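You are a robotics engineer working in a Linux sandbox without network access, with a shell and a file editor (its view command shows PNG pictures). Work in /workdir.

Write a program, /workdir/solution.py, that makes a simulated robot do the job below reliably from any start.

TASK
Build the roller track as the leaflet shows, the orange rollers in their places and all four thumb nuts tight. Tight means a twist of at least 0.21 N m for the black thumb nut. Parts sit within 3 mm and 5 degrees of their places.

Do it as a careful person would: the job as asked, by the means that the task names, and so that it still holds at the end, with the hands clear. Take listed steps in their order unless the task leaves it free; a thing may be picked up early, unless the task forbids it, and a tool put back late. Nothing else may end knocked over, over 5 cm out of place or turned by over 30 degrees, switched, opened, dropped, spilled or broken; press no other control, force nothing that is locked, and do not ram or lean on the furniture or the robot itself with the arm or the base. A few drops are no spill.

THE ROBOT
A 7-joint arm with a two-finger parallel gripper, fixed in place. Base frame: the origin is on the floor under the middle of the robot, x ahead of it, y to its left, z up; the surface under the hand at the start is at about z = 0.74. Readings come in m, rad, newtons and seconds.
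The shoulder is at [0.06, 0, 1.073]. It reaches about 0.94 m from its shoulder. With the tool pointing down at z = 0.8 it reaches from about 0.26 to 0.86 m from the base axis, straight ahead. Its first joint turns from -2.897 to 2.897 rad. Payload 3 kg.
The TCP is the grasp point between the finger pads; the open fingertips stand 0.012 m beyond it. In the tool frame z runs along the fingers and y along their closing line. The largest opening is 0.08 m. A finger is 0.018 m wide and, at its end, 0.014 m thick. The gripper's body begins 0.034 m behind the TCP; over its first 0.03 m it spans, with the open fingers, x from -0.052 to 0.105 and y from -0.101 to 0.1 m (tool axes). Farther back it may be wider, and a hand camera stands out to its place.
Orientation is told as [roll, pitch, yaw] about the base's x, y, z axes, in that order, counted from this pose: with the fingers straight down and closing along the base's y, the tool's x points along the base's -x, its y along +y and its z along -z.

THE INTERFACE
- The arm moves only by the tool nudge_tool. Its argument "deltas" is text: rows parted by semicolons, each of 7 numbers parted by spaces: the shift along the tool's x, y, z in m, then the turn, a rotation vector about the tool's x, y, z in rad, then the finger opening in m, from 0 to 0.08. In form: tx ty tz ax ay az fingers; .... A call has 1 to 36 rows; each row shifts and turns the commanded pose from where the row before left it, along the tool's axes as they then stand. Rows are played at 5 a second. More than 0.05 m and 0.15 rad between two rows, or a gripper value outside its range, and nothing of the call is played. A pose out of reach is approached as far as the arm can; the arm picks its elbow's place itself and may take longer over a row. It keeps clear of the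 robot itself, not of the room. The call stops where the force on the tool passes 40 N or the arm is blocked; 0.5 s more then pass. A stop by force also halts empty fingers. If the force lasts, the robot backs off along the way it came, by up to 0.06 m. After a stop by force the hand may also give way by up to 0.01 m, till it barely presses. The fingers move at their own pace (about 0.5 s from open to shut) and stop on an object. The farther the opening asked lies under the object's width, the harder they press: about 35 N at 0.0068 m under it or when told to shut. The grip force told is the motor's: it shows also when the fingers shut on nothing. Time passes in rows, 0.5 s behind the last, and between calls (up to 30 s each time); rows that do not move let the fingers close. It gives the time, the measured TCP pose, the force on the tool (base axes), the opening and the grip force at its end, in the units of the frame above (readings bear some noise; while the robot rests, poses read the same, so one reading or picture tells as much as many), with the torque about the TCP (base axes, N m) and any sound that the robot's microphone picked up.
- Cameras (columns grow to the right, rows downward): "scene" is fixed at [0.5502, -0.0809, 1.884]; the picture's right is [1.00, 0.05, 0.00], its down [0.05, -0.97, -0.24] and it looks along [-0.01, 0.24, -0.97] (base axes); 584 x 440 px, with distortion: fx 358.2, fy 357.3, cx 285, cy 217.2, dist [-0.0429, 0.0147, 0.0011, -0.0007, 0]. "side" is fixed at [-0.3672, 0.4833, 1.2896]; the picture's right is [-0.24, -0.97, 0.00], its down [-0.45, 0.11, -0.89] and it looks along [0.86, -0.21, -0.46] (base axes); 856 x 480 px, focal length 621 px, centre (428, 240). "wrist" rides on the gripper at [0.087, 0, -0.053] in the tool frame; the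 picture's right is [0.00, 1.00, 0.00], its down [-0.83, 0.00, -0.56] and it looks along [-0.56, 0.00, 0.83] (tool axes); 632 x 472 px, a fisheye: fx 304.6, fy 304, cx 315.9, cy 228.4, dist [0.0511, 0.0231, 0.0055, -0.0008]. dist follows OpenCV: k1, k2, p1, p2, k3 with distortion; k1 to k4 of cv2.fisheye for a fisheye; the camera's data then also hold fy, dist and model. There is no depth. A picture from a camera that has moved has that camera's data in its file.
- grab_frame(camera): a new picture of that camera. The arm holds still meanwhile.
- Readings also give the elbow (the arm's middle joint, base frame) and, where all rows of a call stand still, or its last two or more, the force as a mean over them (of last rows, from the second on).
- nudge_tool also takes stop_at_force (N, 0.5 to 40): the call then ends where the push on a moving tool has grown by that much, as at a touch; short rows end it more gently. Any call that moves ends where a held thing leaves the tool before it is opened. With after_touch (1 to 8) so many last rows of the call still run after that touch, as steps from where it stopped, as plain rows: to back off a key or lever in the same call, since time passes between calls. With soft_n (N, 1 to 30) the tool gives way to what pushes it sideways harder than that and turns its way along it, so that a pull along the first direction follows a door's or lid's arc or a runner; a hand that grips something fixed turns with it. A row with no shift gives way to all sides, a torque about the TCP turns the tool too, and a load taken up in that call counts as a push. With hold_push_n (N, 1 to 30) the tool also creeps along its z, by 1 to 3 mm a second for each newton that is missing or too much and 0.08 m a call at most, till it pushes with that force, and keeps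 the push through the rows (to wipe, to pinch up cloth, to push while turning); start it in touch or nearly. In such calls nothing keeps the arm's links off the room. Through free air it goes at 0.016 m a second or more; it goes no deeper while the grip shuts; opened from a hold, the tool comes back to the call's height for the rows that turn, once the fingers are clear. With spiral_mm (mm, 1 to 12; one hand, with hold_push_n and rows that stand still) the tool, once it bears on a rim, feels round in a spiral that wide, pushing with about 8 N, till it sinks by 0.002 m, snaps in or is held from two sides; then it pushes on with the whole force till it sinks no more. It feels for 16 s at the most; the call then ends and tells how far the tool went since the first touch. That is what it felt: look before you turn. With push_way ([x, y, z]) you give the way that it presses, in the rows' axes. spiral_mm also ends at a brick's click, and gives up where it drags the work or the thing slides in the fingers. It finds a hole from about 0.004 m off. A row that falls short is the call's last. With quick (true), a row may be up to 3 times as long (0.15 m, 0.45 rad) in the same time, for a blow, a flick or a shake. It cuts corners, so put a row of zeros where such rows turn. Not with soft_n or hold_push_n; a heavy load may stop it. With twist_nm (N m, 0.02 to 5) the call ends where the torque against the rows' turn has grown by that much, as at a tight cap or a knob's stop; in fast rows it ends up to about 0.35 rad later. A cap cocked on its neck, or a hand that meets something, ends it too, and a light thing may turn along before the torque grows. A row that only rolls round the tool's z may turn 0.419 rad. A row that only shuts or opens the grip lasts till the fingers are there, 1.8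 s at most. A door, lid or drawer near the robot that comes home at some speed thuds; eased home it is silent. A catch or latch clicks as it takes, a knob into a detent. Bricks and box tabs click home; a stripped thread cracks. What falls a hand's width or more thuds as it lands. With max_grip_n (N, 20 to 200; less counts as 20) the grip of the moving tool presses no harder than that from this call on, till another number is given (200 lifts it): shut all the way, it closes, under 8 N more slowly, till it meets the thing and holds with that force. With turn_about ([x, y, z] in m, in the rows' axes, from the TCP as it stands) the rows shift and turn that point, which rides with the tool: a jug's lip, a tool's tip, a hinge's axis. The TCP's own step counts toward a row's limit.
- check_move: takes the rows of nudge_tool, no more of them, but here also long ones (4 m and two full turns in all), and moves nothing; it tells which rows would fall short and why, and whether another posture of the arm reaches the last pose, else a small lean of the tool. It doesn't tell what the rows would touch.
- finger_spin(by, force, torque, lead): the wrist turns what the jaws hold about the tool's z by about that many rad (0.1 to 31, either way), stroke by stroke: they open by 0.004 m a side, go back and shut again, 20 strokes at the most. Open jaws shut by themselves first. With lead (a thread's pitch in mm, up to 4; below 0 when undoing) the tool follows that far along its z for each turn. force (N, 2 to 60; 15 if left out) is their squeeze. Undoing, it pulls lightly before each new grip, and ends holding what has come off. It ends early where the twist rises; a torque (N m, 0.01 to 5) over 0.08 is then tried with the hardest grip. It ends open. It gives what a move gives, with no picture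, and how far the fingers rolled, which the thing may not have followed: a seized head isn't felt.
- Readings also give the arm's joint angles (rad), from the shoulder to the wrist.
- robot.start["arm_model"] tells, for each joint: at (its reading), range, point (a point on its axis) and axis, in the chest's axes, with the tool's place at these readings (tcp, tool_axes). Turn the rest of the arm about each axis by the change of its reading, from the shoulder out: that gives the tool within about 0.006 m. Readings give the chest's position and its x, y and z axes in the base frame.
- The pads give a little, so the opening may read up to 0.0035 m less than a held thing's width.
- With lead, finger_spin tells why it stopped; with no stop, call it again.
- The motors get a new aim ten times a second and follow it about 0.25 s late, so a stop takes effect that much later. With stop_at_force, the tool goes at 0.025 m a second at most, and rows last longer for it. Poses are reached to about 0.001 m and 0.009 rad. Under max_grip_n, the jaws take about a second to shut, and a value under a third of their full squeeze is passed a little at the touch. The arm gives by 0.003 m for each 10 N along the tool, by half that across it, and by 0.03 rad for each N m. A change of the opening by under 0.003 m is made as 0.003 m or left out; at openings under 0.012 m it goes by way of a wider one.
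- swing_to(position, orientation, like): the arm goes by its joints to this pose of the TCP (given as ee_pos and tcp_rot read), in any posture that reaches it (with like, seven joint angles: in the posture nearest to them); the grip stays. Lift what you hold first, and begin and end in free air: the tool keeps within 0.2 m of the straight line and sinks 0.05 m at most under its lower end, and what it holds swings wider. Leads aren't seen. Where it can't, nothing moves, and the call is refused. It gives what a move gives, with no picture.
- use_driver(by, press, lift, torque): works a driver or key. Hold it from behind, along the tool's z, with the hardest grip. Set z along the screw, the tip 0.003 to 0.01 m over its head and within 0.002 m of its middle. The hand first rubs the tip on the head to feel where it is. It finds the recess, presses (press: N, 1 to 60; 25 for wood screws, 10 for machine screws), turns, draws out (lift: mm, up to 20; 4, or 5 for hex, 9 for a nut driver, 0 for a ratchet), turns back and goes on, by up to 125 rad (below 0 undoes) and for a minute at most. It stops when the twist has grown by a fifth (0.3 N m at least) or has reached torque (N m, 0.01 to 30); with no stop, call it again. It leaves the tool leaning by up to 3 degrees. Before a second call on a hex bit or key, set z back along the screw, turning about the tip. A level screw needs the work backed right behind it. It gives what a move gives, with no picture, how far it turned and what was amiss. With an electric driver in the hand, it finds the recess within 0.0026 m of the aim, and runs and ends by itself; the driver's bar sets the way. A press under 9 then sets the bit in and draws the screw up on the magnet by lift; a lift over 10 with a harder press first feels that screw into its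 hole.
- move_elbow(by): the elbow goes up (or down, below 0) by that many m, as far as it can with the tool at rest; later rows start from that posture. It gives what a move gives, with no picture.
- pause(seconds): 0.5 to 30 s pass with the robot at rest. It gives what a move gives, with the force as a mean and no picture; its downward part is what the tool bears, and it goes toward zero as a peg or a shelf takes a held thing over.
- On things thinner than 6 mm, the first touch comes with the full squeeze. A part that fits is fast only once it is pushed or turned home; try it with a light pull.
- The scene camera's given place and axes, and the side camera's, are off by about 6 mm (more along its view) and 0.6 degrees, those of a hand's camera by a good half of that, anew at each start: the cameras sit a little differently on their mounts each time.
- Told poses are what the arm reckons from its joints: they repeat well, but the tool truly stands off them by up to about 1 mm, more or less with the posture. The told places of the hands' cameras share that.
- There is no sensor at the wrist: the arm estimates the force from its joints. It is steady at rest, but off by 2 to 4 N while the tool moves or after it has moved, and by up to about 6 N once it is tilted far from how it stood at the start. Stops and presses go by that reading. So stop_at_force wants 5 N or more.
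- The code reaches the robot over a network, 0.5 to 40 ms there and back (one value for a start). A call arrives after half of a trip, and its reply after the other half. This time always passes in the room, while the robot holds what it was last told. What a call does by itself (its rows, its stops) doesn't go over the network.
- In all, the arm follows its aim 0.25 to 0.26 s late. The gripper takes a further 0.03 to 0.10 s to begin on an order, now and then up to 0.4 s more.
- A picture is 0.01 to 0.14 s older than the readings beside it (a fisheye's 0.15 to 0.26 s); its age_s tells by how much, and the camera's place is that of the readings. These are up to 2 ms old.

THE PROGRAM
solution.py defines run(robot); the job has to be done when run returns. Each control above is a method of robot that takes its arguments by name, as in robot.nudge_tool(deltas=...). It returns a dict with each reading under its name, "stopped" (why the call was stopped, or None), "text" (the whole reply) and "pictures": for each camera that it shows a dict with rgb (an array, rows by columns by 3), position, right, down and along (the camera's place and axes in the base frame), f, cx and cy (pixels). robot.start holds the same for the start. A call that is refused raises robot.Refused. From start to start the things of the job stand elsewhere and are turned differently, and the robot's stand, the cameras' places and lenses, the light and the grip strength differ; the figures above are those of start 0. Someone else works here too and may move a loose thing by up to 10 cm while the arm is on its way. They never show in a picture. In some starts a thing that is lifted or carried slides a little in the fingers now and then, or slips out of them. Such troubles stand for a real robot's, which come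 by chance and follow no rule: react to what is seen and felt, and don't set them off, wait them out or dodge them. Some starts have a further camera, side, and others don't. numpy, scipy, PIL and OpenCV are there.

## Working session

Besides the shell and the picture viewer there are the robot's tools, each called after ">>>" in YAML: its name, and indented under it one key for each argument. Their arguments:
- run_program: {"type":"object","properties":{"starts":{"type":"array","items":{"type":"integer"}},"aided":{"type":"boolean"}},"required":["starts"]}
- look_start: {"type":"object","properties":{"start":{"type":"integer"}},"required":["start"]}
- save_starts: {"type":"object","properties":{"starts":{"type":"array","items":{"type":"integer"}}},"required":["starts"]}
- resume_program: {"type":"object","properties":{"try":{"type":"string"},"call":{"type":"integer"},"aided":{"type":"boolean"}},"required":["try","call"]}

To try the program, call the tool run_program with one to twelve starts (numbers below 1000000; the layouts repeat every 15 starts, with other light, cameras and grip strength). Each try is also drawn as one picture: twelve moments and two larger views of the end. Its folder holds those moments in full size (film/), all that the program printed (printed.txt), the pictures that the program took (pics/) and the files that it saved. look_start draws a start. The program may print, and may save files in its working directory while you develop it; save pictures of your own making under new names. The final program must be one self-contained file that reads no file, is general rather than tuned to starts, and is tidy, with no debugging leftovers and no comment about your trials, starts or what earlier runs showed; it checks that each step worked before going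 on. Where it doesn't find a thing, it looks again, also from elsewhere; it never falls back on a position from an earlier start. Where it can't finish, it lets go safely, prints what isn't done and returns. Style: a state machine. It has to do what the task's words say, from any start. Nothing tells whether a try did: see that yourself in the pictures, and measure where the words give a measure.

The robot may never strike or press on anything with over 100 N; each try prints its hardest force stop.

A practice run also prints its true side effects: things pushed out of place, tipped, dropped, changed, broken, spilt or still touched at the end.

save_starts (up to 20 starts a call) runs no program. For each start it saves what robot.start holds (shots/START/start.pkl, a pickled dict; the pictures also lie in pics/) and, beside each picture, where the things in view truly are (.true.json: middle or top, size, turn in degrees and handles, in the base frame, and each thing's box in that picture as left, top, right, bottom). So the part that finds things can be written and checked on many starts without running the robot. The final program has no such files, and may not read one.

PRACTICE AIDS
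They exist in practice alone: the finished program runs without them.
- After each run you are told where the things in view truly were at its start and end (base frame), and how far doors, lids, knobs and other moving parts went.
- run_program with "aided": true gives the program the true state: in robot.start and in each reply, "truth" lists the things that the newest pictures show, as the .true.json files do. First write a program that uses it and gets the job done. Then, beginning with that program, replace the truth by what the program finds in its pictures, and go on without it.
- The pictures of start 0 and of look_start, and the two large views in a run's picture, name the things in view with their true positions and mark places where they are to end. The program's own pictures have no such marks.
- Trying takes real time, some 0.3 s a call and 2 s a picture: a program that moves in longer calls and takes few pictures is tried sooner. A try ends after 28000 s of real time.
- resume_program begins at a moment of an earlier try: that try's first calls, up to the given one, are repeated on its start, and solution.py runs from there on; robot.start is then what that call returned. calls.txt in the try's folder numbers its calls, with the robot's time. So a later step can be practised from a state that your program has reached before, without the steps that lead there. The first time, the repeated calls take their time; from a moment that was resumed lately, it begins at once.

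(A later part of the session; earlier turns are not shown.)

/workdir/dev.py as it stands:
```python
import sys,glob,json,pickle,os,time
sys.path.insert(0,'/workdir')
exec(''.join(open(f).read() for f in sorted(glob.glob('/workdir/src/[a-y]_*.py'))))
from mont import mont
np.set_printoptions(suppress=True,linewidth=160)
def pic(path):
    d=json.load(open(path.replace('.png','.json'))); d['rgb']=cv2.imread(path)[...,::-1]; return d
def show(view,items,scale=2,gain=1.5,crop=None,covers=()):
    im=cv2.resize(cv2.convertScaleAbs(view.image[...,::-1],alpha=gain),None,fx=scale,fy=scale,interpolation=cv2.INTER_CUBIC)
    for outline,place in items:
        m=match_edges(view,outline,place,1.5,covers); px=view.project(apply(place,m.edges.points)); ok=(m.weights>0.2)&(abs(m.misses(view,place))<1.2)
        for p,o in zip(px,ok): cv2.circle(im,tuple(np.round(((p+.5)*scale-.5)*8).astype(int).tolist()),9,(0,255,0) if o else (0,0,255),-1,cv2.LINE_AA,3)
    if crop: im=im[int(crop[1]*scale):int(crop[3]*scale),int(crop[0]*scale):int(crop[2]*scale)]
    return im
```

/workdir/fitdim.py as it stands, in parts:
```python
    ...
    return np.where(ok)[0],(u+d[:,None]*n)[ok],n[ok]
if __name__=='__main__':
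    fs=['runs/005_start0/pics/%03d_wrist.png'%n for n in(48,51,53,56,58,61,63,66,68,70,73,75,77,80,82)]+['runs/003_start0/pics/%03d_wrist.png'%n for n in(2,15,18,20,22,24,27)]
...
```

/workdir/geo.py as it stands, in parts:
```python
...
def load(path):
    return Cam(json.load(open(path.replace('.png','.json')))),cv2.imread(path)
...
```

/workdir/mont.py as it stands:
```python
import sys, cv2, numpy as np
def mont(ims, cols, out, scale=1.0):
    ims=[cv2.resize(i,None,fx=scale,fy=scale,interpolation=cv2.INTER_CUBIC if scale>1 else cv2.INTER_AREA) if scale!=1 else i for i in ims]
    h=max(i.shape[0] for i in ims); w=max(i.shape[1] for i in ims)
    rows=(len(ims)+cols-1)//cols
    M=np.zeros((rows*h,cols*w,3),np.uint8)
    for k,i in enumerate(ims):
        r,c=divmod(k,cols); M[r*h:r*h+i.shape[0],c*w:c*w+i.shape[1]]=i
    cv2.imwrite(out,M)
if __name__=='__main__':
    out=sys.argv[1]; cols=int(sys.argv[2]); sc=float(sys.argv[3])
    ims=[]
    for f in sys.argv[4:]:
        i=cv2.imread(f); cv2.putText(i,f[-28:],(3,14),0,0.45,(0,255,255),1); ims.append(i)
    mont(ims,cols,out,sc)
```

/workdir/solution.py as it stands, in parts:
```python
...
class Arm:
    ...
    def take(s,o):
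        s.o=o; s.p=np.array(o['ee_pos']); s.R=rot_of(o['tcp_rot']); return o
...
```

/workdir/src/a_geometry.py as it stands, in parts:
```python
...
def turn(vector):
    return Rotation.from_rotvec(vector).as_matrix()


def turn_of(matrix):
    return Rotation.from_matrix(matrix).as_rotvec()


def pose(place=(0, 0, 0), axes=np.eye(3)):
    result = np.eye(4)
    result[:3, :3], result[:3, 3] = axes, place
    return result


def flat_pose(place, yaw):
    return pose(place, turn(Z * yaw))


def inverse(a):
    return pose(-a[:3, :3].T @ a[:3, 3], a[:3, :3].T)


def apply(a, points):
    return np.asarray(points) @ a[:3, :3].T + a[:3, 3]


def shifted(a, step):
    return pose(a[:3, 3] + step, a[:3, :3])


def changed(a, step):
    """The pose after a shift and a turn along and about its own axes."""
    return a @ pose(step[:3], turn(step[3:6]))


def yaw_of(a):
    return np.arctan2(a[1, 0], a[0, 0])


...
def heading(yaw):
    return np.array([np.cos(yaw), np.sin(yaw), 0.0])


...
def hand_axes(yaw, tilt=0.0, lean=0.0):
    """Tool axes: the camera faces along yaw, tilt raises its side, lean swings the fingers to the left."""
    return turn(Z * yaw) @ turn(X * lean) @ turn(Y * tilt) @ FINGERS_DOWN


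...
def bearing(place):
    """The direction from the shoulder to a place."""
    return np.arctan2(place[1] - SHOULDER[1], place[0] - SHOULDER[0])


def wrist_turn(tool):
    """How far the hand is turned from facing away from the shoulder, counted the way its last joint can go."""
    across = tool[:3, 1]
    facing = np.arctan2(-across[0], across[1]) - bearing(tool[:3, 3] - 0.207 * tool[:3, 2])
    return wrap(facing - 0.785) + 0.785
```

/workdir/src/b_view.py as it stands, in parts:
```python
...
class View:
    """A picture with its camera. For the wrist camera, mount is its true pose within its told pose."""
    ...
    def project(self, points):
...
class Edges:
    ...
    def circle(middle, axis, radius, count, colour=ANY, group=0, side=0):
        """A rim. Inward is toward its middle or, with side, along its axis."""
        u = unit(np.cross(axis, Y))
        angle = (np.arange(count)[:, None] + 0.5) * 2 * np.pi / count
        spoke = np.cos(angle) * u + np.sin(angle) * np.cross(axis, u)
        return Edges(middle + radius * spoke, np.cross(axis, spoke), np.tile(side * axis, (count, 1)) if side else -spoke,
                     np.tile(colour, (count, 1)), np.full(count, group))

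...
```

```bash
cd /workdir && cat > src/d_arm.py <<'EOF'

# ------------------------------------------------------------------ moving the arm

ROW_SHIFT, ROW_TURN, ROWS_PER_CALL = 0.045, 0.14, 36
WIDE = 0.08


def facing(tool):
    """The hand's yaw, counted on through the range of its last joint."""
    return bearing(tool[:3, 3] - 0.207 * tool[:3, 2]) + wrist_turn(tool)


def between(start, goal, share):
    """A pose on the straight way between two, turning the way that the wrist can."""
    first, last = facing(start), facing(goal)
    a, b = turn(-Z * first) @ start[:3, :3], turn(-Z * last) @ goal[:3, :3]
    axes = turn(Z * (first + share * (last - first))) @ a @ turn(share * turn_of(a.T @ b))
    return pose(start[:3, 3] + share * (goal[:3, 3] - start[:3, 3]), axes)


def steps_to(start, goal, shift=ROW_SHIFT, angle=ROW_TURN):
    """Evenly spaced poses after start, up to goal."""
    marks = [between(start, goal, share) for share in np.linspace(0, 1, 9)]
    turning = 8 * max(np.linalg.norm(turn_of(a[:3, :3].T @ b[:3, :3])) for a, b in zip(marks, marks[1:]))
    count = int(max(np.linalg.norm(goal[:3, 3] - start[:3, 3]) / shift, turning / angle) - 1e-6) + 1
    return [between(start, goal, (k + 1) / count) for k in range(count)]


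class Arm:
    """The robot's readings, and the pose and opening that it was last told to take."""

    def __init__(self, robot):
        self.robot = robot
        self.read(robot.start)
        self.aim = self.tool
        self.opening = WIDE
        self.mount = np.eye(4)

    def read(self, reply):
        self.tool = pose(reply["ee_pos"], Rotation.from_euler("xyz", reply["tcp_rot"]).as_matrix() @ FINGERS_DOWN)
        self.force = np.array(reply["force"], float)
        self.torque = np.array(reply["wrist_torque"], float)
        self.width = reply["width"]
        self.stopped = reply.get("stopped")
        self.text = reply.get("text", "")

    def play(self, poses, **options):
        """Goes through the poses, one a row. Tells whether nothing stopped it."""
        for first in range(0, len(poses), ROWS_PER_CALL):
            rows = []
            for goal in poses[first:first + ROWS_PER_CALL]:
                step = inverse(self.aim) @ goal
                rows.append(" ".join(f"{value:.6f}" for value in (*step[:3, 3], *turn_of(step[:3, :3]), self.opening)))
                self.aim = goal
            self.read(self.robot.nudge_tool(deltas="; ".join(rows), **options))
            if self.stopped:
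                self.aim = self.tool
                return False
        return True

    def move(self, *goals, opening=None, shift=ROW_SHIFT, angle=ROW_TURN, rest=0, **options):
        """Goes straight from goal to goal, then stands still for rest rows."""
        if opening is not None:
            self.opening = opening
        poses = [self.aim]
        for goal in goals:
            poses += steps_to(poses[-1], goal, shift, angle)
        return self.play(poses[1:] + [poses[-1]] * rest, **options)

    def look(self):
        picture = self.robot.grab_frame(camera="wrist")["pictures"]["wrist"]
        return View(picture, self.mount, self.width)
EOF
cat > devrun.py <<'EOF'

# ---- development wrapper
class Logged:
    def __init__(s, robot):
        s._r = robot; s.start = robot.start; s.Refused = robot.Refused; s.n = 0; s.truth = robot.start.get('truth')
    def __getattr__(s, name):
        f = getattr(s._r, name)
        def g(**k):
            s.n += 1
            o = f(**k)
            if o.get('truth'): s.truth = o['truth']
            kk = {a: b for a, b in k.items() if a != 'deltas'}
            if name == 'grab_frame': print(f'   #{s.n} grab', kk)
            elif 'ee_pos' in o:
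                print(f'   #{s.n} {name}', len(k.get('deltas', '').split(';')), kk, 't', o['time_s'], o['ee_pos'], o['tcp_rot'], 'F', o['force'], 'T', o['wrist_torque'], 'w', o['width'], o['grasp_force'], 'STOP:' + str(o['stopped']) if o['stopped'] else '')
                if VERBOSE or o['stopped'] or name != 'nudge_tool' or 'sound' in o['text'] or 'short' in o['text']: print('      |', o['text'].replace('\n', ' | ')[:900])
            else: print(f'   #{s.n} {name}', o['text'][:500])
            return o
        return g
VERBOSE = False
np.set_printoptions(suppress=True, linewidth=200, precision=4)
EOF
cat > mk.sh <<'EOF'
#!/bin/bash
# experiment build: library + dev wrapper + experiment
cat src/[a-y]_*.py devrun.py "$@" > solution.py
EOF
chmod +x mk.sh; mkdir -p ex
cat > ex/common.py <<'EOF'
_c = dict(frame=flat_pose([0.5935, 0.3029, 0.7852], -0.7261))
FRAME0 = _c['frame']
def T(p, yaw, tilt=0, lean=0): return pose(p, hand_axes(yaw, tilt, lean))
def up(a, d): return shifted(a, Z * d)
def at_z(a, z): return shifted(a, Z * (z - a[2, 3]))
def truth(r, *names):
    for t in r.truth or []:
        if any(n in t['name'] for n in names):
            c = np.array(t['centre']); print('      TRUTH', t['name'], c, 'in frame', apply(inverse(FRAME0), c), t['yaw'], t['tilt'], t['foot_top_z'])
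EOF
cat > ex/e2.py <<'EOF'
def run(robot):
    global VERBOSE
    r = Logged(robot); a = Arm(r)
    fy = yaw_of(FRAME0)
    VERBOSE = True
    ry = 136 * DEG
    for k, (c, tilt, off, grip) in enumerate([((.248, .436), 0, 0, 0.0), ((.279, .468), 15 * DEG, 0.012, 0.0), ((.31, .499), 0, 0.025, 0.024)]):
        g = T(np.r_[c, 0.768] - heading(ry) * off, ry, tilt)
        a.move(at_z(a.aim, max(a.aim[2, 3], 0.90)), at_z(g, 0.90), at_z(g, 0.83), opening=0.032, rest=3); a.look()
        a.move(g, stop_at_force=8)
        a.move(opening=grip, rest=1)
        a.move(rest=3); a.look()
        a.move(at_z(g, 0.80), shift=0.015, rest=3); a.look()
        VERBOSE = False
        n = [0, 4, 2][k]
        p = T(apply(FRAME0, [NOTCHES[n], -off, 0.002]), fy + np.pi / 2, tilt)
        a.move(at_z(g, 0.90), at_z(p, 0.90), up(p, 0.02), rest=3); a.look(); truth(r, 'roller')
        a.move(up(p, -0.015), stop_at_force=8, shift=0.003)
        a.move(rest=3); a.look()
        a.move(opening=0.036, rest=3)
        a.move(at_z(a.aim, 0.88), rest=3); a.look(); truth(r, 'roller', 'frame')
EOF
./mk.sh ex/common.py ex/e2.py && python3 -c "import solution"
```

```text
(no output)
```

>>> run_program:
  starts: [0]
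  aided: true

```text
start 0: the program ran to its end; ended at 69 s after 48 calls; force stops 0; side effects: none; picture: runs/007_start0/film.png
truly, at the start (base frame, m): track frame middle [0.593, 0.303, 0.789], turned -42.0 degrees; grey track roller middle [0.248, 0.436, 0.766], turned 46.0 degrees; grey track roller middle [0.31, 0.499, 0.766], turned 46.0 degrees; grey track roller middle [0.341, 0.53, 0.766], turned 46.0 degrees; grey track roller middle [0.402, 0.593, 0.766], turned 46.0 degrees; orange brake roller middle [0.279, 0.468, 0.766], turned 46.0 degrees; grey track roller middle [0.433, 0.625, 0.766], turned 46.0 degrees; orange brake roller middle [0.372, 0.562, 0.766], turned 46.0 degrees; axle keeper middle [0.757, 0.104, 0.757], turned 28.0 degrees; yellow guide rail middle [0.804, 0.016, 0.76], turned 28.0 degrees; axle keeper middle [0.781, 0.06, 0.757], turned 28.0 degrees; yellow guide rail middle [0.828, -0.028, 0.76], turned 28.0 degrees; red end stop middle [0.852, -0.075, 0.784], turned 28.0 degrees; white spacer middle [0.483, 0.067, 0.751], turned -81.0 degrees; white spacer middle [0.479, 0.196, 0.749], turned -43.0 degrees; white spacer middle [0.55, 0.136, 0.751], turned 137.0 degrees
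truly, at the end (base frame, m): track frame middle [0.593, 0.303, 0.789], turned -42.0 degrees; grey track roller middle [0.488, 0.397, 0.779], turned -42.0 degrees; grey track roller middle [0.554, 0.338, 0.779], turned -42.0 degrees; grey track roller middle [0.341, 0.531, 0.766], turned 46.0 degrees; grey track roller middle [0.402, 0.593, 0.766], turned 46.0 degrees; orange brake roller middle [0.62, 0.28, 0.779], turned -42.0 degrees; grey track roller middle [0.433, 0.625, 0.766], turned 46.0 degrees; orange brake roller middle [0.372, 0.562, 0.766], turned 46.0 degrees; axle keeper middle [0.757, 0.104, 0.757], turned 28.0 degrees; yellow guide rail middle [0.804, 0.016, 0.76], turned 28.0 degrees; axle keeper middle [0.781, 0.06, 0.757], turned 28.0 degrees; yellow guide rail middle [0.828, -0.028, 0.76], turned 28.0 degrees; red end stop middle [0.852, -0.075, 0.784], turned 28.0 degrees; white spacer middle [0.483, 0.067, 0.751], turned -81.0 degrees; white spacer middle [0.479, 0.196, 0.749], turned -43.0 degrees; white spacer middle [0.55, 0.136, 0.751], turned 137.0 degrees
me [ 0.035   0.0005 -0.0062] -42.0 90 [0.76, 0.798]
      TRUTH grey track roller [0.433 0.625 0.766] in frame [-0.3339  0.1343 -0.0192] 46.0 90 [0.752, 0.78]
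      TRUTH orange brake roller [0.372 0.562 0.766] in frame [-0.3377  0.0467 -0.0192] 46.0 90 [0.752, 0.78]
   #43 nudge_tool 12 {'stop_at_force': 8} t 64.7 [0.5373, 0.3199, 0.7814] [0.002, 0.004, 0.844] F [-0.8, -1.1, 1.1] T [0.13, 0.05, 0.04] w 0.0271 16.9 STOP:stopped in row 12: the force on the tool changed by as much as was asked; the commanded pose now lies on the row's line, as far along as the tool got
      | time_s: 64.7 | ee_pos: [0.5373, 0.3199, 0.7814] | tcp_rot: [0.002, 0.004, 0.844] | force: [-0.8, -1.1, 1.1] | wrist_torque: [0.13, 0.05, 0.04] | width: 0.0271 | grasp_force: 16.9 | joint angles: [0.742, 0.578, -0.14, 2.1, 0.169, 0.48, -0.372] | elbow: [0.2451, 0.1539, 1.2931] | joints allow a turn about the tool's z of: [2.967, -4.014] | chest position: [0.0001, 0.0001, 1.0729] | chest axes: [[1.0, 0.0, 0.0], [0.0, 1.0, 0.0], [0.0, 0.0, 1.0]] | stopped in row 12: the force on the tool changed by as much as was asked; the commanded pose now lies on the row's line, as far along as the tool got
   #44 nudge_tool 3 {} t 65.8 [0.5373, 0.3199, 0.7814] [0.002, 0.004, 0.844] F [-0.6, -1.3, 0.0] T [0.2, -0.04, 0.08] w 0.0271 17.4 
   #45 grab {'camera': 'wrist'}
   #46 nudge_tool 3 {} t 67.1 [0.5373, 0.3198, 0.7814] [0.002, 0.004, 0.844] F [-0.5, -1.3, 0.4] T [0.18, -0.03, 0.07] w 0.036 0.0 
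   #47 nudge_tool 6 {} t 68.9 [0.5372, 0.3199, 0.8802] [0.002, 0.004, 0.844] F [0.0, -1.4, -1.1] T [0.21, 0.06, 0.02] w 0.036 0.1 
   #48 grab {'camera': 'wrist'}
      TRUTH track frame [0.593 0.303 0.789] in frame [-0.0004 -0.0003  0.0038] -42.0 0 [0.74, 0.839]
      TRUTH grey track roller [0.488 0.397 0.779] in frame [-0.1414  0.0003 -0.0062] -42.0 90 [0.765, 0.793]
      TRUTH grey track roller [0.554 0.338 0.779] in frame [-0.0528  0.     -0.0062] -42.0 90 [0.76, 0.798]
      TRUTH grey track roller [0.341 0.531 0.766] in frame [-0.3403  0.0029 -0.0192] 46.0 90 [0.747, 0.785]
      TRUTH grey track roller [0.402 0.593 0.766] in frame [-0.3358  0.0898 -0.0192] 46.0 90 [0.752, 0.78]
      TRUTH orange brake roller [0.62  0.28  0.779] in frame [ 0.035   0.0005 -0.0062] -42.0 90 [0.76, 0.798]
      TRUTH grey track roller [0.433 0.625 0.766] in frame [-0.3339  0.1343 -0.0192] 46.0 90 [0.752, 0.78]
      TRUTH orange brake roller [0.372 0.562 0.766] in frame [-0.3377  0.0467 -0.0192] 46.0 90 [0.752, 0.78]
```

```bash
cd /workdir; grep -v TRUTH runs/007_start0/printed.txt | grep -v '^      |' | cut -c1-220; python3 mont.py v/a.png 3 1 $(ls runs/007_start0/pics/0{0[1-9],[1-9]?}_wrist.png | head -12)
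```

```text
   #1 nudge_tool 23 {} t 5.8 [0.2482, 0.4359, 0.8298] [0.002, 0.002, 2.372] F [0.2, -0.9, -0.8] T [0.22, -0.08, 0.05] w 0.032 0.0 
   #2 grab {'camera': 'wrist'}
   #3 nudge_tool 2 {'stop_at_force': 8} t 8.9 [0.2485, 0.4357, 0.768] [0.002, 0.002, 2.37] F [-0.2, -0.6, 0.5] T [0.11, -0.14, -0.05] w 0.032 0.1 
   #4 nudge_tool 1 {} t 9.8 [0.2485, 0.4357, 0.7679] [0.002, 0.002, 2.37] F [-0.2, -0.9, 0.3] T [0.14, -0.14, -0.08] w 0.0271 35.4 
   #5 nudge_tool 3 {} t 10.9 [0.2485, 0.4357, 0.768] [0.002, 0.002, 2.37] F [-0.1, -0.9, 0.6] T [0.22, 0.03, 0.1] w 0.0271 34.7 
   #6 grab {'camera': 'wrist'}
   #7 nudge_tool 6 {} t 12.7 [0.2482, 0.4355, 0.8003] [0.002, 0.002, 2.37] F [-0.3, -1.0, -1.0] T [0.2, -0.04, -0.03] w 0.0271 34.8 
   #8 grab {'camera': 'wrist'}
   #9 nudge_tool 20 {} t 17.2 [0.4884, 0.3958, 0.8074] [-0.004, 0.0, 0.847] F [-1.1, -1.4, 0.2] T [0.28, -0.11, -0.03] w 0.0271 35.3 
   #10 grab {'camera': 'wrist'}
   #11 nudge_tool 12 {'stop_at_force': 8} t 19.5 [0.488, 0.3963, 0.7887] [-0.004, -0.01, 0.844] F [-1.6, -0.7, -1.1] T [0.1, -0.13, 0.0] w 0.0271 35.0 STOP:stopped in row 9: the force on the tool changed by as much as wa
   #12 nudge_tool 3 {} t 20.6 [0.4884, 0.3965, 0.7893] [0.002, -0.004, 0.845] F [-1.5, -0.7, -1.1] T [0.24, -0.24, 0.09] w 0.0271 35.3 
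   #13 grab {'camera': 'wrist'}
   #14 nudge_tool 3 {} t 22.0 [0.4885, 0.3965, 0.7894] [-0.002, 0.0, 0.843] F [-1.1, -0.4, 0.7] T [0.07, -0.29, 0.03] w 0.036 0.0 
   #15 nudge_tool 6 {} t 23.7 [0.4893, 0.3967, 0.88] [-0.002, 0.0, 0.843] F [-0.1, 0.3, -0.2] T [-0.01, -0.02, 0.03] w 0.036 0.0 
   #16 grab {'camera': 'wrist'}
   #17 nudge_tool 18 {} t 27.9 [0.2883, 0.4601, 0.8315] [0.012, 0.262, 2.374] F [-0.5, -1.1, 0.2] T [0.11, -0.14, 0.13] w 0.032 0.0 
   #18 grab {'camera': 'wrist'}
   #19 nudge_tool 2 {'stop_at_force': 8} t 30.9 [0.2876, 0.4596, 0.7697] [0.012, 0.262, 2.374] F [-0.9, 0.3, 0.2] T [0.01, -0.07, 0.15] w 0.032 0.1 
   #20 nudge_tool 1 {} t 31.6 [0.2877, 0.4596, 0.7696] [0.011, 0.262, 2.374] F [-0.4, 0.2, 0.1] T [0.06, 0.0, 0.2] w 0.0271 35.5 
   #21 nudge_tool 3 {} t 32.7 [0.2876, 0.4596, 0.7696] [0.012, 0.262, 2.374] F [-0.7, 0.3, 0.3] T [0.02, -0.04, 0.21] w 0.0271 34.9 
   #22 grab {'camera': 'wrist'}
   #23 nudge_tool 6 {} t 34.5 [0.2882, 0.46, 0.8014] [0.012, 0.262, 2.376] F [-0.2, 0.4, -1.6] T [0.08, -0.17, 0.03] w 0.0271 34.9 
   #24 grab {'camera': 'wrist'}
   #25 nudge_tool 20 {} t 39.0 [0.6118, 0.2709, 0.807] [0.002, 0.271, 0.85] F [-0.1, 0.4, -0.4] T [-0.02, -0.12, 0.09] w 0.0271 34.9 
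   #26 grab {'camera': 'wrist'}
   #27 nudge_tool 12 {'stop_at_force': 8} t 41.7 [0.6118, 0.2707, 0.7824] [0.002, 0.265, 0.846] F [-1.1, 0.2, 2.3] T [-0.04, 0.07, -0.02] w 0.0271 34.9 STOP:stopped in row 11: the force on the tool changed by as much as 
   #28 nudge_tool 3 {} t 42.8 [0.6118, 0.2707, 0.7824] [0.002, 0.265, 0.846] F [-0.2, -0.2, 0.0] T [0.24, -0.02, 0.03] w 0.0271 35.0 
   #29 grab {'camera': 'wrist'}
   #30 nudge_tool 3 {} t 44.4 [0.6119, 0.2708, 0.7824] [0.009, 0.272, 0.848] F [0.0, -0.3, 0.7] T [0.18, -0.04, 0.06] w 0.0363 0.0 
   #31 nudge_tool 6 {} t 46.1 [0.6126, 0.2708, 0.8797] [0.009, 0.272, 0.848] F [-0.4, 0.1, 0.4] T [0.09, -0.12, 0.07] w 0.0363 0.0 
   #32 grab {'camera': 'wrist'}
   #33 nudge_tool 18 {} t 50.3 [0.3286, 0.4821, 0.8308] [0.005, -0.005, 2.372] F [-1.4, 0.7, -0.1] T [0.02, -0.24, 0.06] w 0.0323 0.1 
   #34 grab {'camera': 'wrist'}
   #35 nudge_tool 2 {'stop_at_force': 8} t 53.3 [0.3282, 0.4818, 0.7689] [0.005, -0.005, 2.372] F [-1.7, -1.0, 0.0] T [0.22, -0.2, 0.06] w 0.032 0.2 
   #36 nudge_tool 1 {} t 54.4 [0.3282, 0.4818, 0.7689] [0.005, -0.005, 2.372] F [-1.7, -0.5, 0.0] T [0.19, -0.24, 0.1] w 0.0271 17.2 
   #37 nudge_tool 3 {} t 55.5 [0.3282, 0.4818, 0.7689] [0.005, -0.005, 2.372] F [-1.8, -0.6, 0.4] T [0.29, -0.13, 0.1] w 0.0271 17.3 
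   #38 grab {'camera': 'wrist'}
   #39 nudge_tool 6 {} t 57.2 [0.3284, 0.4818, 0.8007] [0.005, -0.004, 2.372] F [-1.4, 1.0, -1.8] T [-0.15, -0.19, 0.18] w 0.0271 18.0 
   #40 grab {'camera': 'wrist'}
   #41 nudge_tool 20 {} t 61.8 [0.5374, 0.3199, 0.8074] [0.002, 0.004, 0.85] F [-1.0, -0.7, -0.8] T [-0.03, -0.13, 0.04] w 0.0271 17.4 
   #42 grab {'camera': 'wrist'}
   #43 nudge_tool 12 {'stop_at_force': 8} t 64.7 [0.5373, 0.3199, 0.7814] [0.002, 0.004, 0.844] F [-0.8, -1.1, 1.1] T [0.13, 0.05, 0.04] w 0.0271 16.9 STOP:stopped in row 12: the force on the tool changed by as much as w
   #44 nudge_tool 3 {} t 65.8 [0.5373, 0.3199, 0.7814] [0.002, 0.004, 0.844] F [-0.6, -1.3, 0.0] T [0.2, -0.04, 0.08] w 0.0271 17.4 
   #45 grab {'camera': 'wrist'}
   #46 nudge_tool 3 {} t 67.1 [0.5373, 0.3198, 0.7814] [0.002, 0.004, 0.844] F [-0.5, -1.3, 0.4] T [0.18, -0.03, 0.07] w 0.036 0.0 
   #47 nudge_tool 6 {} t 68.9 [0.5372, 0.3199, 0.8802] [0.002, 0.004, 0.844] F [0.0, -1.4, -1.1] T [0.21, 0.06, 0.02] w 0.036 0.1 
   #48 grab {'camera': 'wrist'}
```

View /workdir/v/a.png

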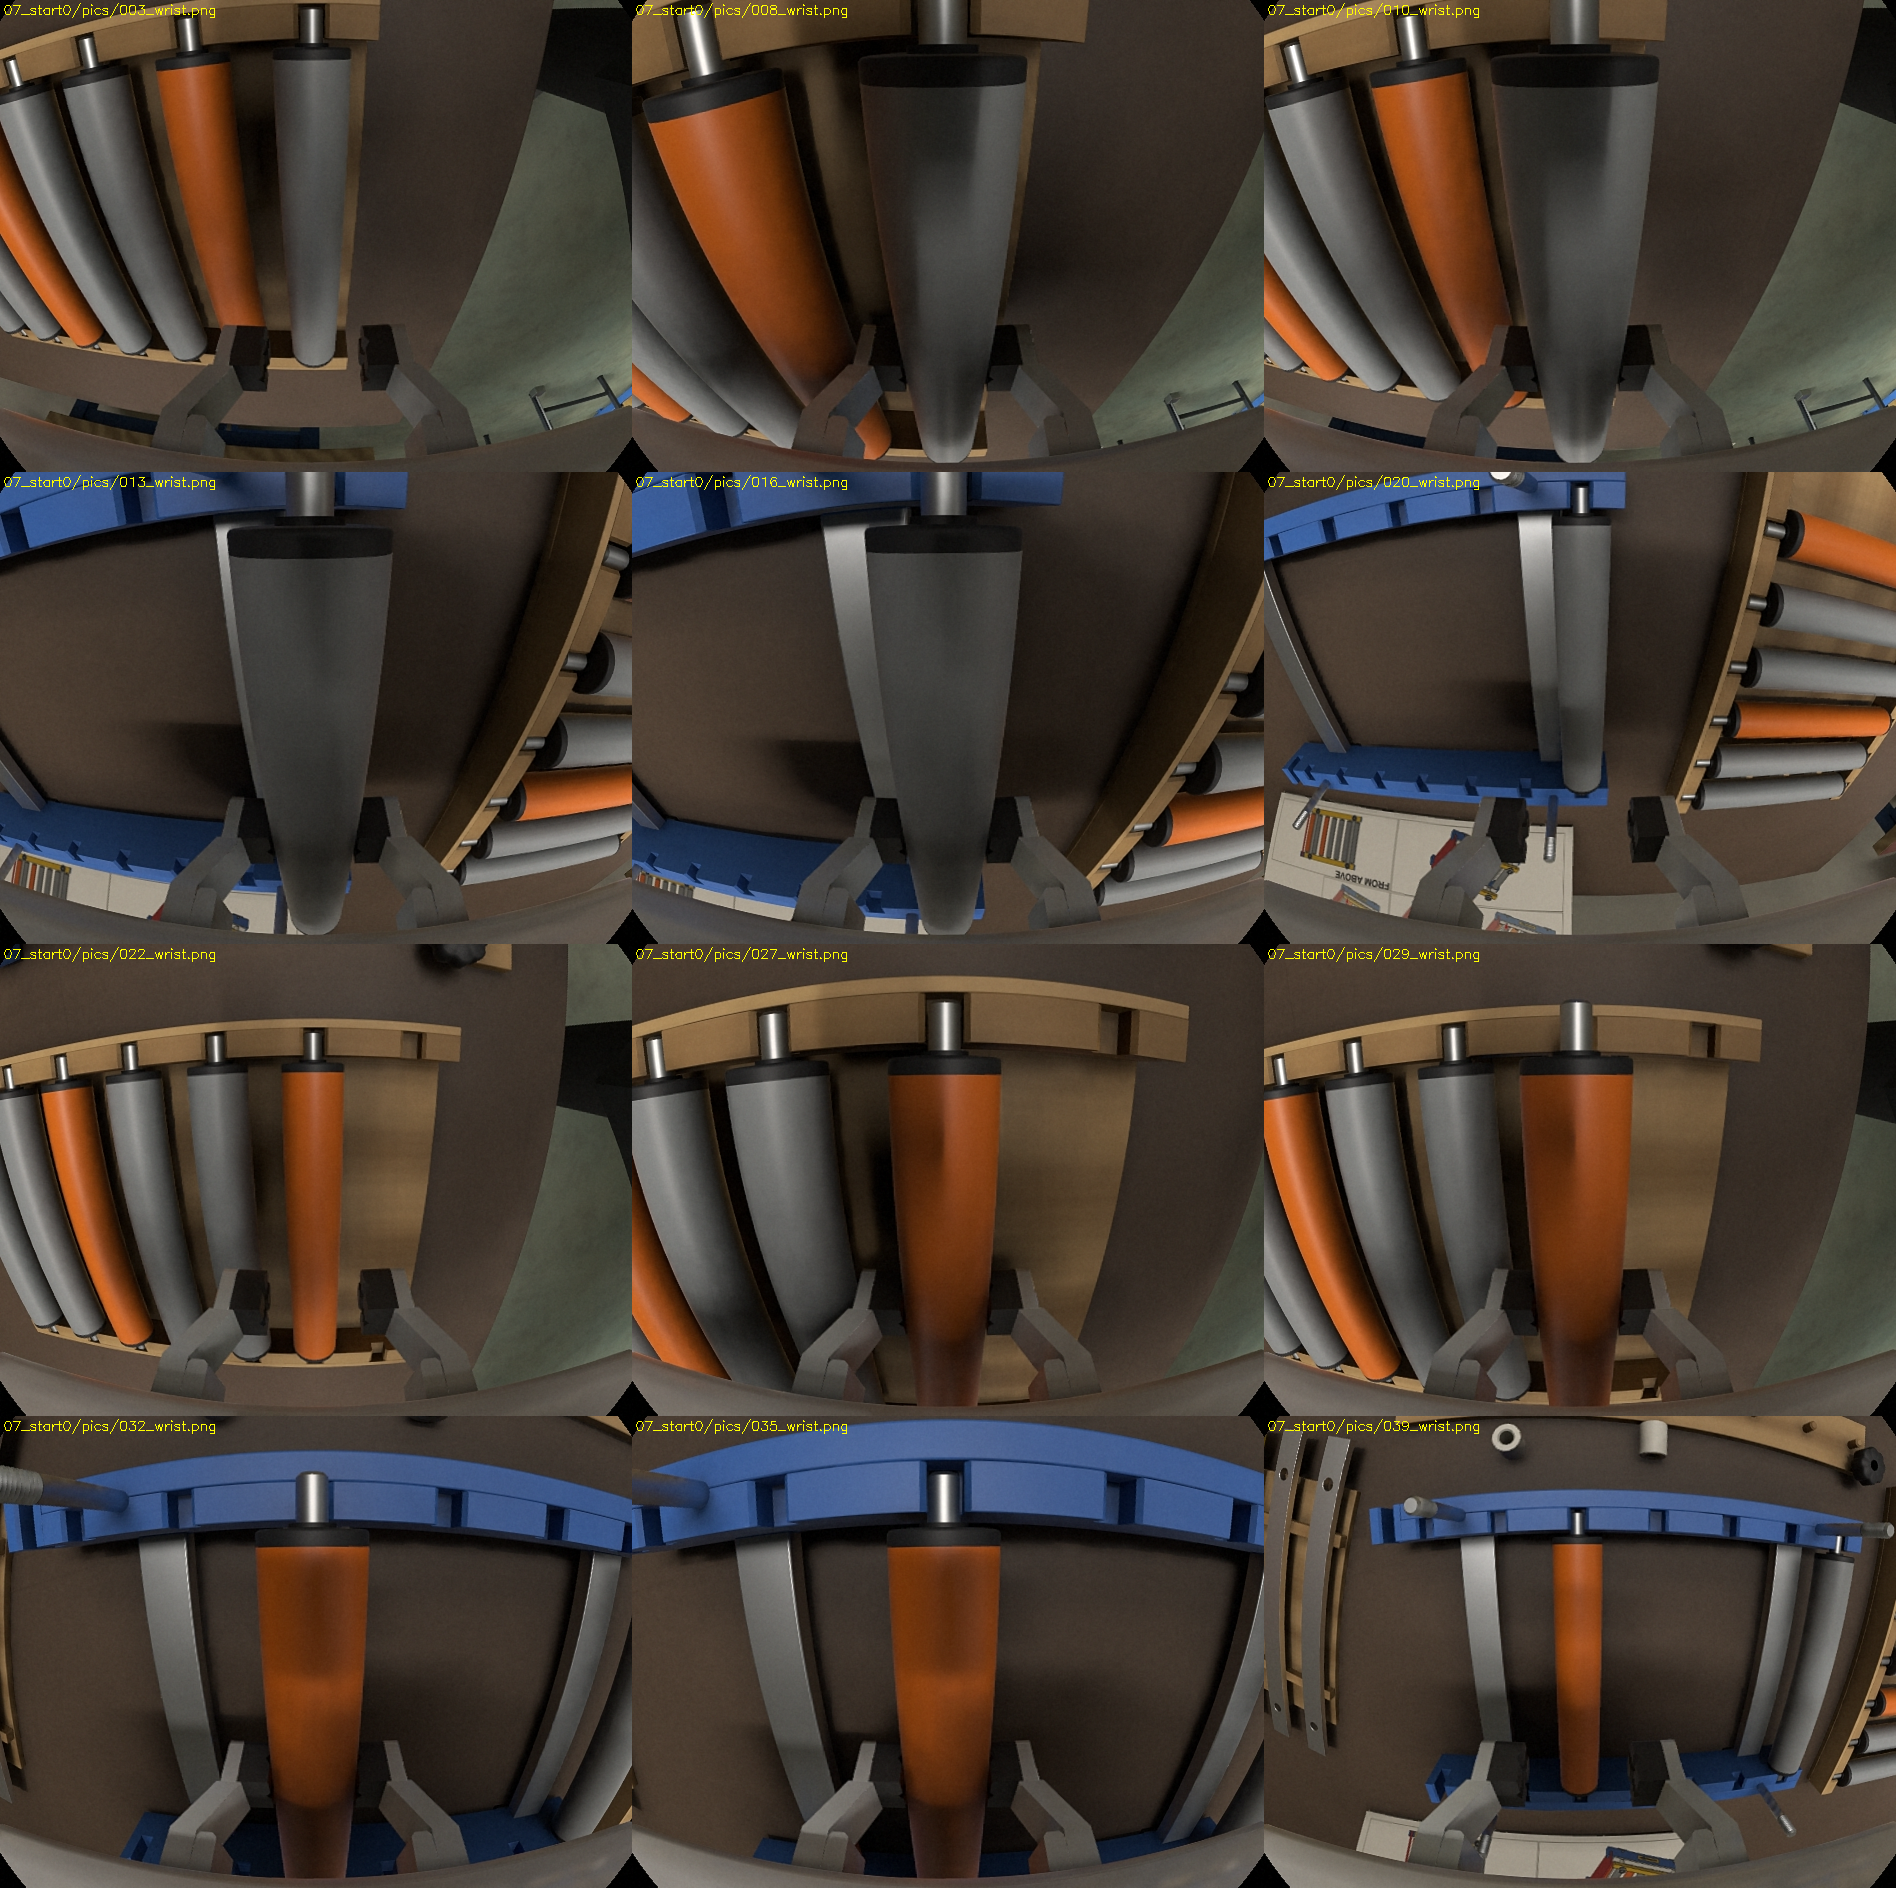

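```bash
cd /workdir && cat > t1.py <<'EOF'
from dev import *
c=np.load('cal0.npz'); M,G=c['M'],c['G']
def ortho_v(v,org,ex,ey,xr,yr,res,gain=2.0):
    xs=np.arange(xr[0],xr[1],res);ys=np.arange(yr[1],yr[0],-res)
    A,B=np.meshgrid(xs,ys); P=np.array(org)+A[...,None]*np.array(ex)+B[...,None]*np.array(ey)
    m=v.project(P).astype(np.float32); return cv2.convertScaleAbs(cv2.remap(v.image[...,::-1].copy(),m[...,0],m[...,1],cv2.INTER_CUBIC),alpha=gain)
if __name__=='__main__':
    v=View(pic('runs/007_start0/pics/000_wrist.png'),M)
    o=ortho_v(v,[0,0,0.76],X,Y,(0.25,0.65),(-0.05,0.35),0.0004)
    for g in np.arange(0.25,0.65,0.05):
        for h in np.arange(-0.05,0.35,0.05):
            p=(int((g-.25)/.0004),int((.35-h)/.0004)); cv2.circle(o,p,2,(0,255,0),-1); cv2.putText(o,'%.2f,%.2f'%(g,h),p,0,0.35,(0,255,255),1)
    cv2.imwrite('v/a.png',o)
EOF
python3 t1.py
```

```text
(no output)
```

View /workdir/v/a.png

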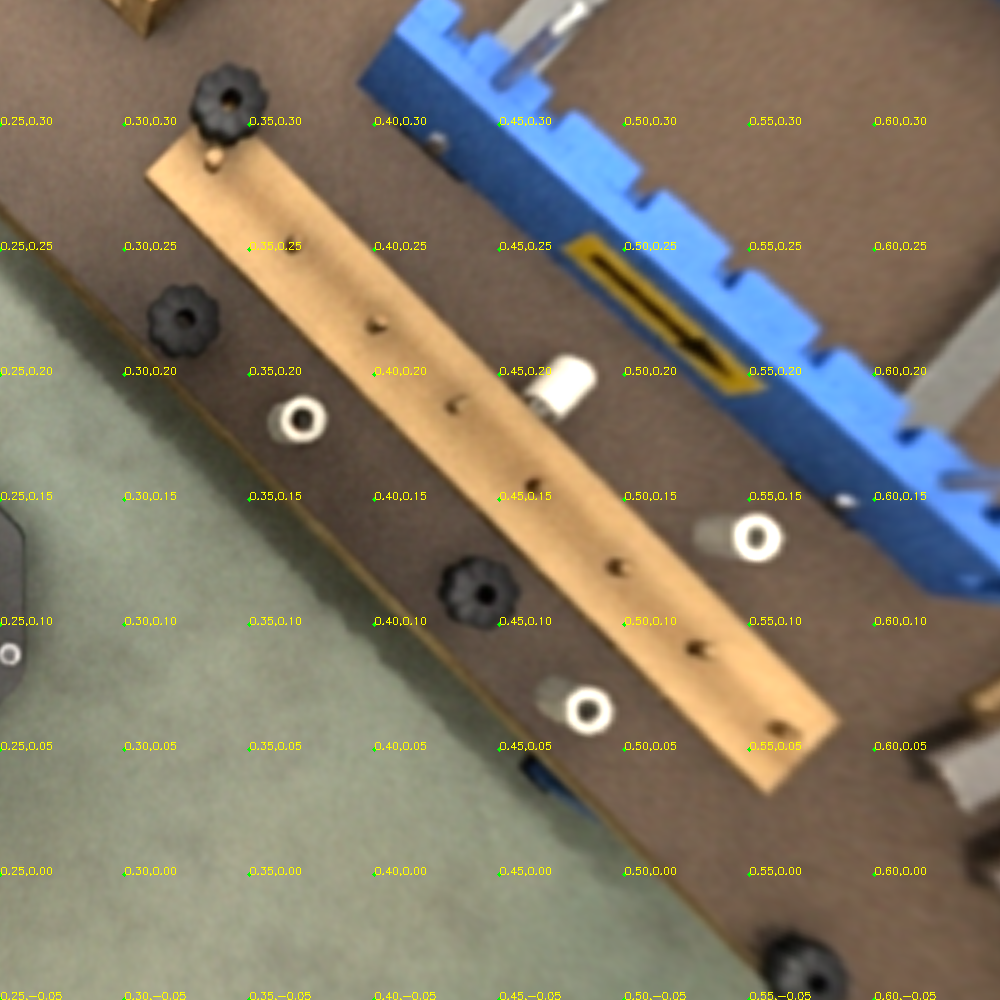

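```bash
cd /workdir && python3 - <<'EOF'
s=open('src/d_arm.py').read()
old=s[s.index('    def play(self'):s.index('    def move(self')]
new='''    def play(self, poses, **options):
        """Goes through the poses, one a row. Tells whether nothing stopped it."""
        for first in range(0, len(poses), ROWS_PER_CALL):
            path = [self.aim, *poses[first:first + ROWS_PER_CALL]]
            steps = [inverse(a) @ b for a, b in zip(path, path[1:])]
            steps = [np.r_[step[:3, 3], turn_of(step[:3, :3])] for step in steps]
            rows = [" ".join(f"{value:.6f}" for value in (*step, self.opening)) for step in steps]
            self.read(self.robot.nudge_tool(deltas="; ".join(rows), **options))
            self.aim = path[-1]
            if self.stopped:
                passed = [changed(a, share * step) for a, step in zip(path, steps) for share in np.linspace(0, 1, 21)]
                self.aim = min(passed, key=lambda a: apart(a, self.tool))
                if apart(self.aim, self.tool) > 0.004:
                    self.aim = self.tool
                return False
        return True

'''
s=s.replace(old,new)
s=s.replace('''def steps_to(''','''def apart(a, b):
    """How far two poses differ, a tenth of a metre out from their origins."""
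    return np.linalg.norm(a[:3, 3] - b[:3, 3]) + 0.1 * np.linalg.norm(a[:3, :3] - b[:3, :3]) / np.sqrt(2)


def steps_to(''')
open('src/d_arm.py','w').write(s)
EOF
cat >> ex/common.py <<'EOF'
def pick(a, g, opening, h=0.90, grip=0.0, look=True):
    a.move(at_z(a.aim, max(a.aim[2, 3], h)), at_z(g, h), up(g, 0.05), opening=opening, rest=3)
    if look: a.look()
    a.move(up(g, 0.02)); a.move(g, stop_at_force=8)
    a.move(opening=grip, rest=1)
    a.move(up(g, 0.03), shift=0.015)
def place(a, p, opening, h=0.90, above=0.02, below=0.006, look=True):
    a.move(at_z(a.aim, h), at_z(p, h), up(p, above), rest=3)
    if look: a.look()
    a.move(up(p, -below), stop_at_force=8, shift=0.003)
    print('   short by', (a.tool[2, 3] - p[2, 3]) * 1e3)
    a.move(opening=opening, rest=2)
    a.move(up(a.aim, 0.06), rest=3)
    if look: a.look()
EOF
cat > ex/e3.py <<'EOF'
def run(robot):
    r = Logged(robot); a = Arm(r)
    fy = yaw_of(FRAME0); tilt = 15 * DEG
    ry = 136 * DEG; off = 0.012
    for k, n in enumerate([0, 4, 1, 2, 6, 3, 5]):
        c = np.array([.248, .436]) + k * np.array([.185, .189]) / 6
        pick(a, T(np.r_[c, 0.769] - heading(ry) * off, ry, tilt), 0.032, look=k in (3, 6))
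        place(a, T(apply(FRAME0, [NOTCHES[n], -off, -0.003]), fy + np.pi / 2, tilt), 0.032, look=k in (3, 6))
    print('END STOP'); ky = 28 * DEG; off = 0.025
    pick(a, T(np.r_[.852, -.075, 0.811] - heading(ky) * off, ky, tilt), 0.024, h=0.93)
    place(a, T(apply(FRAME0, [SLOT, -off, -0.019 + 0.065]), fy + np.pi / 2, tilt), 0.024, h=0.94, above=0.03)
    truth(r, 'stop', 'roller')
    print('KEEPERS'); off = 0.022
    for c, side in (((.7575, .1045), 1), ((.7815, .0605), -1)):
        pick(a, T(np.r_[c, 0.763] - heading(ky) * off, ky, tilt), 0.034)
        place(a, T(apply(FRAME0, [-0.009 - off, side * 0.103, 0.009]), fy, tilt), 0.028, h=0.91, above=0.064)
    truth(r, 'keeper')
    print('SPACERS')
    for c, stud in (((.483, .067), 0), ((.55, .136), 1), ((.3705, .1825), 2)):
        pick(a, T(np.r_[c, 0.758], 0.8), 0.034)
        place(a, T(apply(FRAME0, STUDS[stud] + Z * 0.028), 0.8), 0.028, above=0.05, below=0)
    truth(r, 'spacer', 'frame')
    print('NUTS')
    for c in ((0.324, 0.222), (0.341, 0.308), (0.443, 0.112), (.479, .196)):
        for yaw, tl, h in ((0.6, 0, 0.84), (0.6, 35 * DEG, 0.86), (-0.8, -10 * DEG, 0.84)):
            g = T(np.r_[c, h], yaw, tl)
            if tl > 0.1: g = shifted(g, heading(yaw) * 0.03)
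            a.move(at_z(a.aim, 0.90), at_z(g, 0.90), at_z(g, max(h, .84)), opening=0.05, rest=3); a.look()
    a.move(at_z(a.aim, 0.90))
EOF
./mk.sh ex/common.py ex/e3.py && python3 -c "import solution"
```

```text
(no output)
```

>>> run_program:
  starts: [0]
  aided: true

```text
start 0: the program ran to its end; ended at 244 s after 166 calls; force stops 0; side effects: none; picture: runs/008_start0/film.png
truly, at the start (base frame, m): track frame middle [0.593, 0.303, 0.789], turned -42.0 degrees; grey track roller middle [0.248, 0.436, 0.766], turned 46.0 degrees; grey track roller middle [0.31, 0.499, 0.766], turned 46.0 degrees; grey track roller middle [0.341, 0.53, 0.766], turned 46.0 degrees; grey track roller middle [0.402, 0.593, 0.766], turned 46.0 degrees; orange brake roller middle [0.279, 0.468, 0.766], turned 46.0 degrees; grey track roller middle [0.433, 0.625, 0.766], turned 46.0 degrees; orange brake roller middle [0.372, 0.562, 0.766], turned 46.0 degrees; axle keeper middle [0.757, 0.104, 0.757], turned 28.0 degrees; yellow guide rail middle [0.804, 0.016, 0.76], turned 28.0 degrees; axle keeper middle [0.781, 0.06, 0.757], turned 28.0 degrees; yellow guide rail middle [0.828, -0.028, 0.76], turned 28.0 degrees; red end stop middle [0.852, -0.075, 0.784], turned 28.0 degrees; white spacer middle [0.483, 0.067, 0.751], turned -81.0 degrees; white spacer middle [0.479, 0.196, 0.749], turned -43.0 degrees; white spacer middle [0.55, 0.136, 0.751], turned 137.0 degrees
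truly, at the end (base frame, m): track frame middle [0.593, 0.303, 0.789], turned -42.0 degrees; grey track roller middle [0.488, 0.397, 0.779], turned -42.0 degrees; grey track roller middle [0.52, 0.367, 0.779], turned -42.0 degrees; grey track roller middle [0.552, 0.337, 0.779], turned -42.0 degrees; grey track roller middle [0.586, 0.308, 0.779], turned -42.0 degrees; orange brake roller middle [0.619, 0.28, 0.779], turned -42.0 degrees; grey track roller middle [0.65, 0.248, 0.784], turned -129.0 degrees; orange brake roller middle [0.685, 0.22, 0.779], turned 138.0 degrees; axle keeper middle [0.757, 0.104, 0.757], turned 28.0 degrees; yellow guide rail middle [0.804, 0.016, 0.76], turned 28.0 degrees; axle keeper middle [0.781, 0.06, 0.757], turned 28.0 degrees; yellow guide rail middle [0.828, -0.028, 0.76], turned 28.0 degrees; red end stop middle [0.852, -0.075, 0.784], turned 28.0 degrees; white spacer middle [0.483, 0.067, 0.751], turned -81.0 degrees; white spacer middle [0.479, 0.196, 0.749], turned -43.0 degrees; white spacer middle [0.55, 0.136, 0.751], turned 137.0 degrees
152 nudge_tool 18 {} t 221.6 [0.7845, 0.0039, 1.0754] [0.489, -0.244, -0.986] F [-2.0, -0.9, -0.9] T [0.18, -0.29, 0.08] w 0.0502 0.0 
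   #153 grab {'camera': 'wrist'}
   #154 nudge_tool 18 {} t 225.7 [0.8721, -0.1991, 1.0655] [-0.014, -0.478, 0.524] F [-1.9, -0.8, -0.1] T [0.16, -0.27, 0.08] w 0.0502 0.1 
   #155 grab {'camera': 'wrist'}
   #156 nudge_tool 11 {} t 227.3 [0.8524, -0.2088, 1.1212] [-0.01, -0.346, 0.519] F [-1.2, -1.8, -1.3] T [0.27, -0.14, 0.08] w 0.0502 0.1 
      | time_s: 227.3 | ee_pos: [0.8524, -0.2088, 1.1212] | tcp_rot: [-0.01, -0.346, 0.519] | force: [-1.2, -1.8, -1.3] | wrist_torque: [0.27, -0.14, 0.08] | width: 0.0502 | grasp_force: 0.1 | joint angles: [-0.309, 1.014, -0.026, 0.442, 0.272, 1.445, -0.838] | elbow: [0.3561, -0.0971, 1.1701] | out of reach, approached as far as the arm can: row 4 (row 4: the arm is stretched; short by 0.006 m and 0.105 rad) | joints allow a turn about the tool's z of: [2.967, -2.793] | chest position: [0.0001, 0.0, 1.0732] | chest axes: [[1.0, 0.0, 0.0], [0.0, 1.0, 0.0], [0.0, 0.0, 1.0]]
   #157 grab {'camera': 'wrist'}
   #158 nudge_tool 18 {} t 231.8 [0.8516, -0.2102, 1.0853] [0.974, -0.248, -1.1] F [-2.1, -3.3, -2.0] T [0.27, -0.33, 0.42] w 0.0502 0.0 
   #159 grab {'camera': 'wrist'}
   #160 nudge_tool 18 {} t 235.9 [0.8661, -0.1449, 1.1475] [-0.018, -0.956, 0.527] F [-1.5, -2.3, -2.1] T [0.35, -0.29, 0.25] w 0.0502 0.0 
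   #161 grab {'camera': 'wrist'}
   #162 nudge_tool 11 {} t 238.2 [0.839, -0.1581, 1.2034] [-0.012, -0.368, 0.52] F [-1.6, -1.3, 0.0] T [0.19, -0.17, 0.05] w 0.0502 0.1 
      | time_s: 238.2 | ee_pos: [0.839, -0.1581, 1.2034] | tcp_rot: [-0.012, -0.368, 0.52] | force: [-1.6, -1.3, 0.0] | wrist_torque: [0.19, -0.17, 0.05] | width: 0.0502 | grasp_force: 0.1 | joint angles: [-0.293, 0.876, 0.101, 0.489, 0.164, 1.501, -0.745] | elbow: [0.345, -0.0769, 1.2122] | out of reach, approached as far as the arm can: row 8 (row 8: the arm is stretched; short by 0.037 m and 0.0 rad) | joints allow a turn about the tool's z of: [2.793, -2.967] | chest position: [0.0001, 0.0, 1.0732] | chest axes: [[1.0, 0.0001, 0.0], [-0.0001, 1.0, 0.0], [0.0, 0.0, 1.0]]
   #163 grab {'camera': 'wrist'}
   #164 nudge_tool 18 {} t 242.5 [0.8388, -0.1586, 1.1674] [0.998, -0.248, -1.108] F [-2.6, -2.9, -1.6] T [0.24, -0.31, 0.25] w 0.0502 0.1 
   #165 grab {'camera': 'wrist'}
   #166 nudge_tool 2 {} t 243.6 [0.7955, -0.1828, 1.2008] [0.999, -0.249, -1.108] F [-1.3, -2.3, -1.1] T [0.27, -0.21, 0.22] w 0.0502 0.1
```

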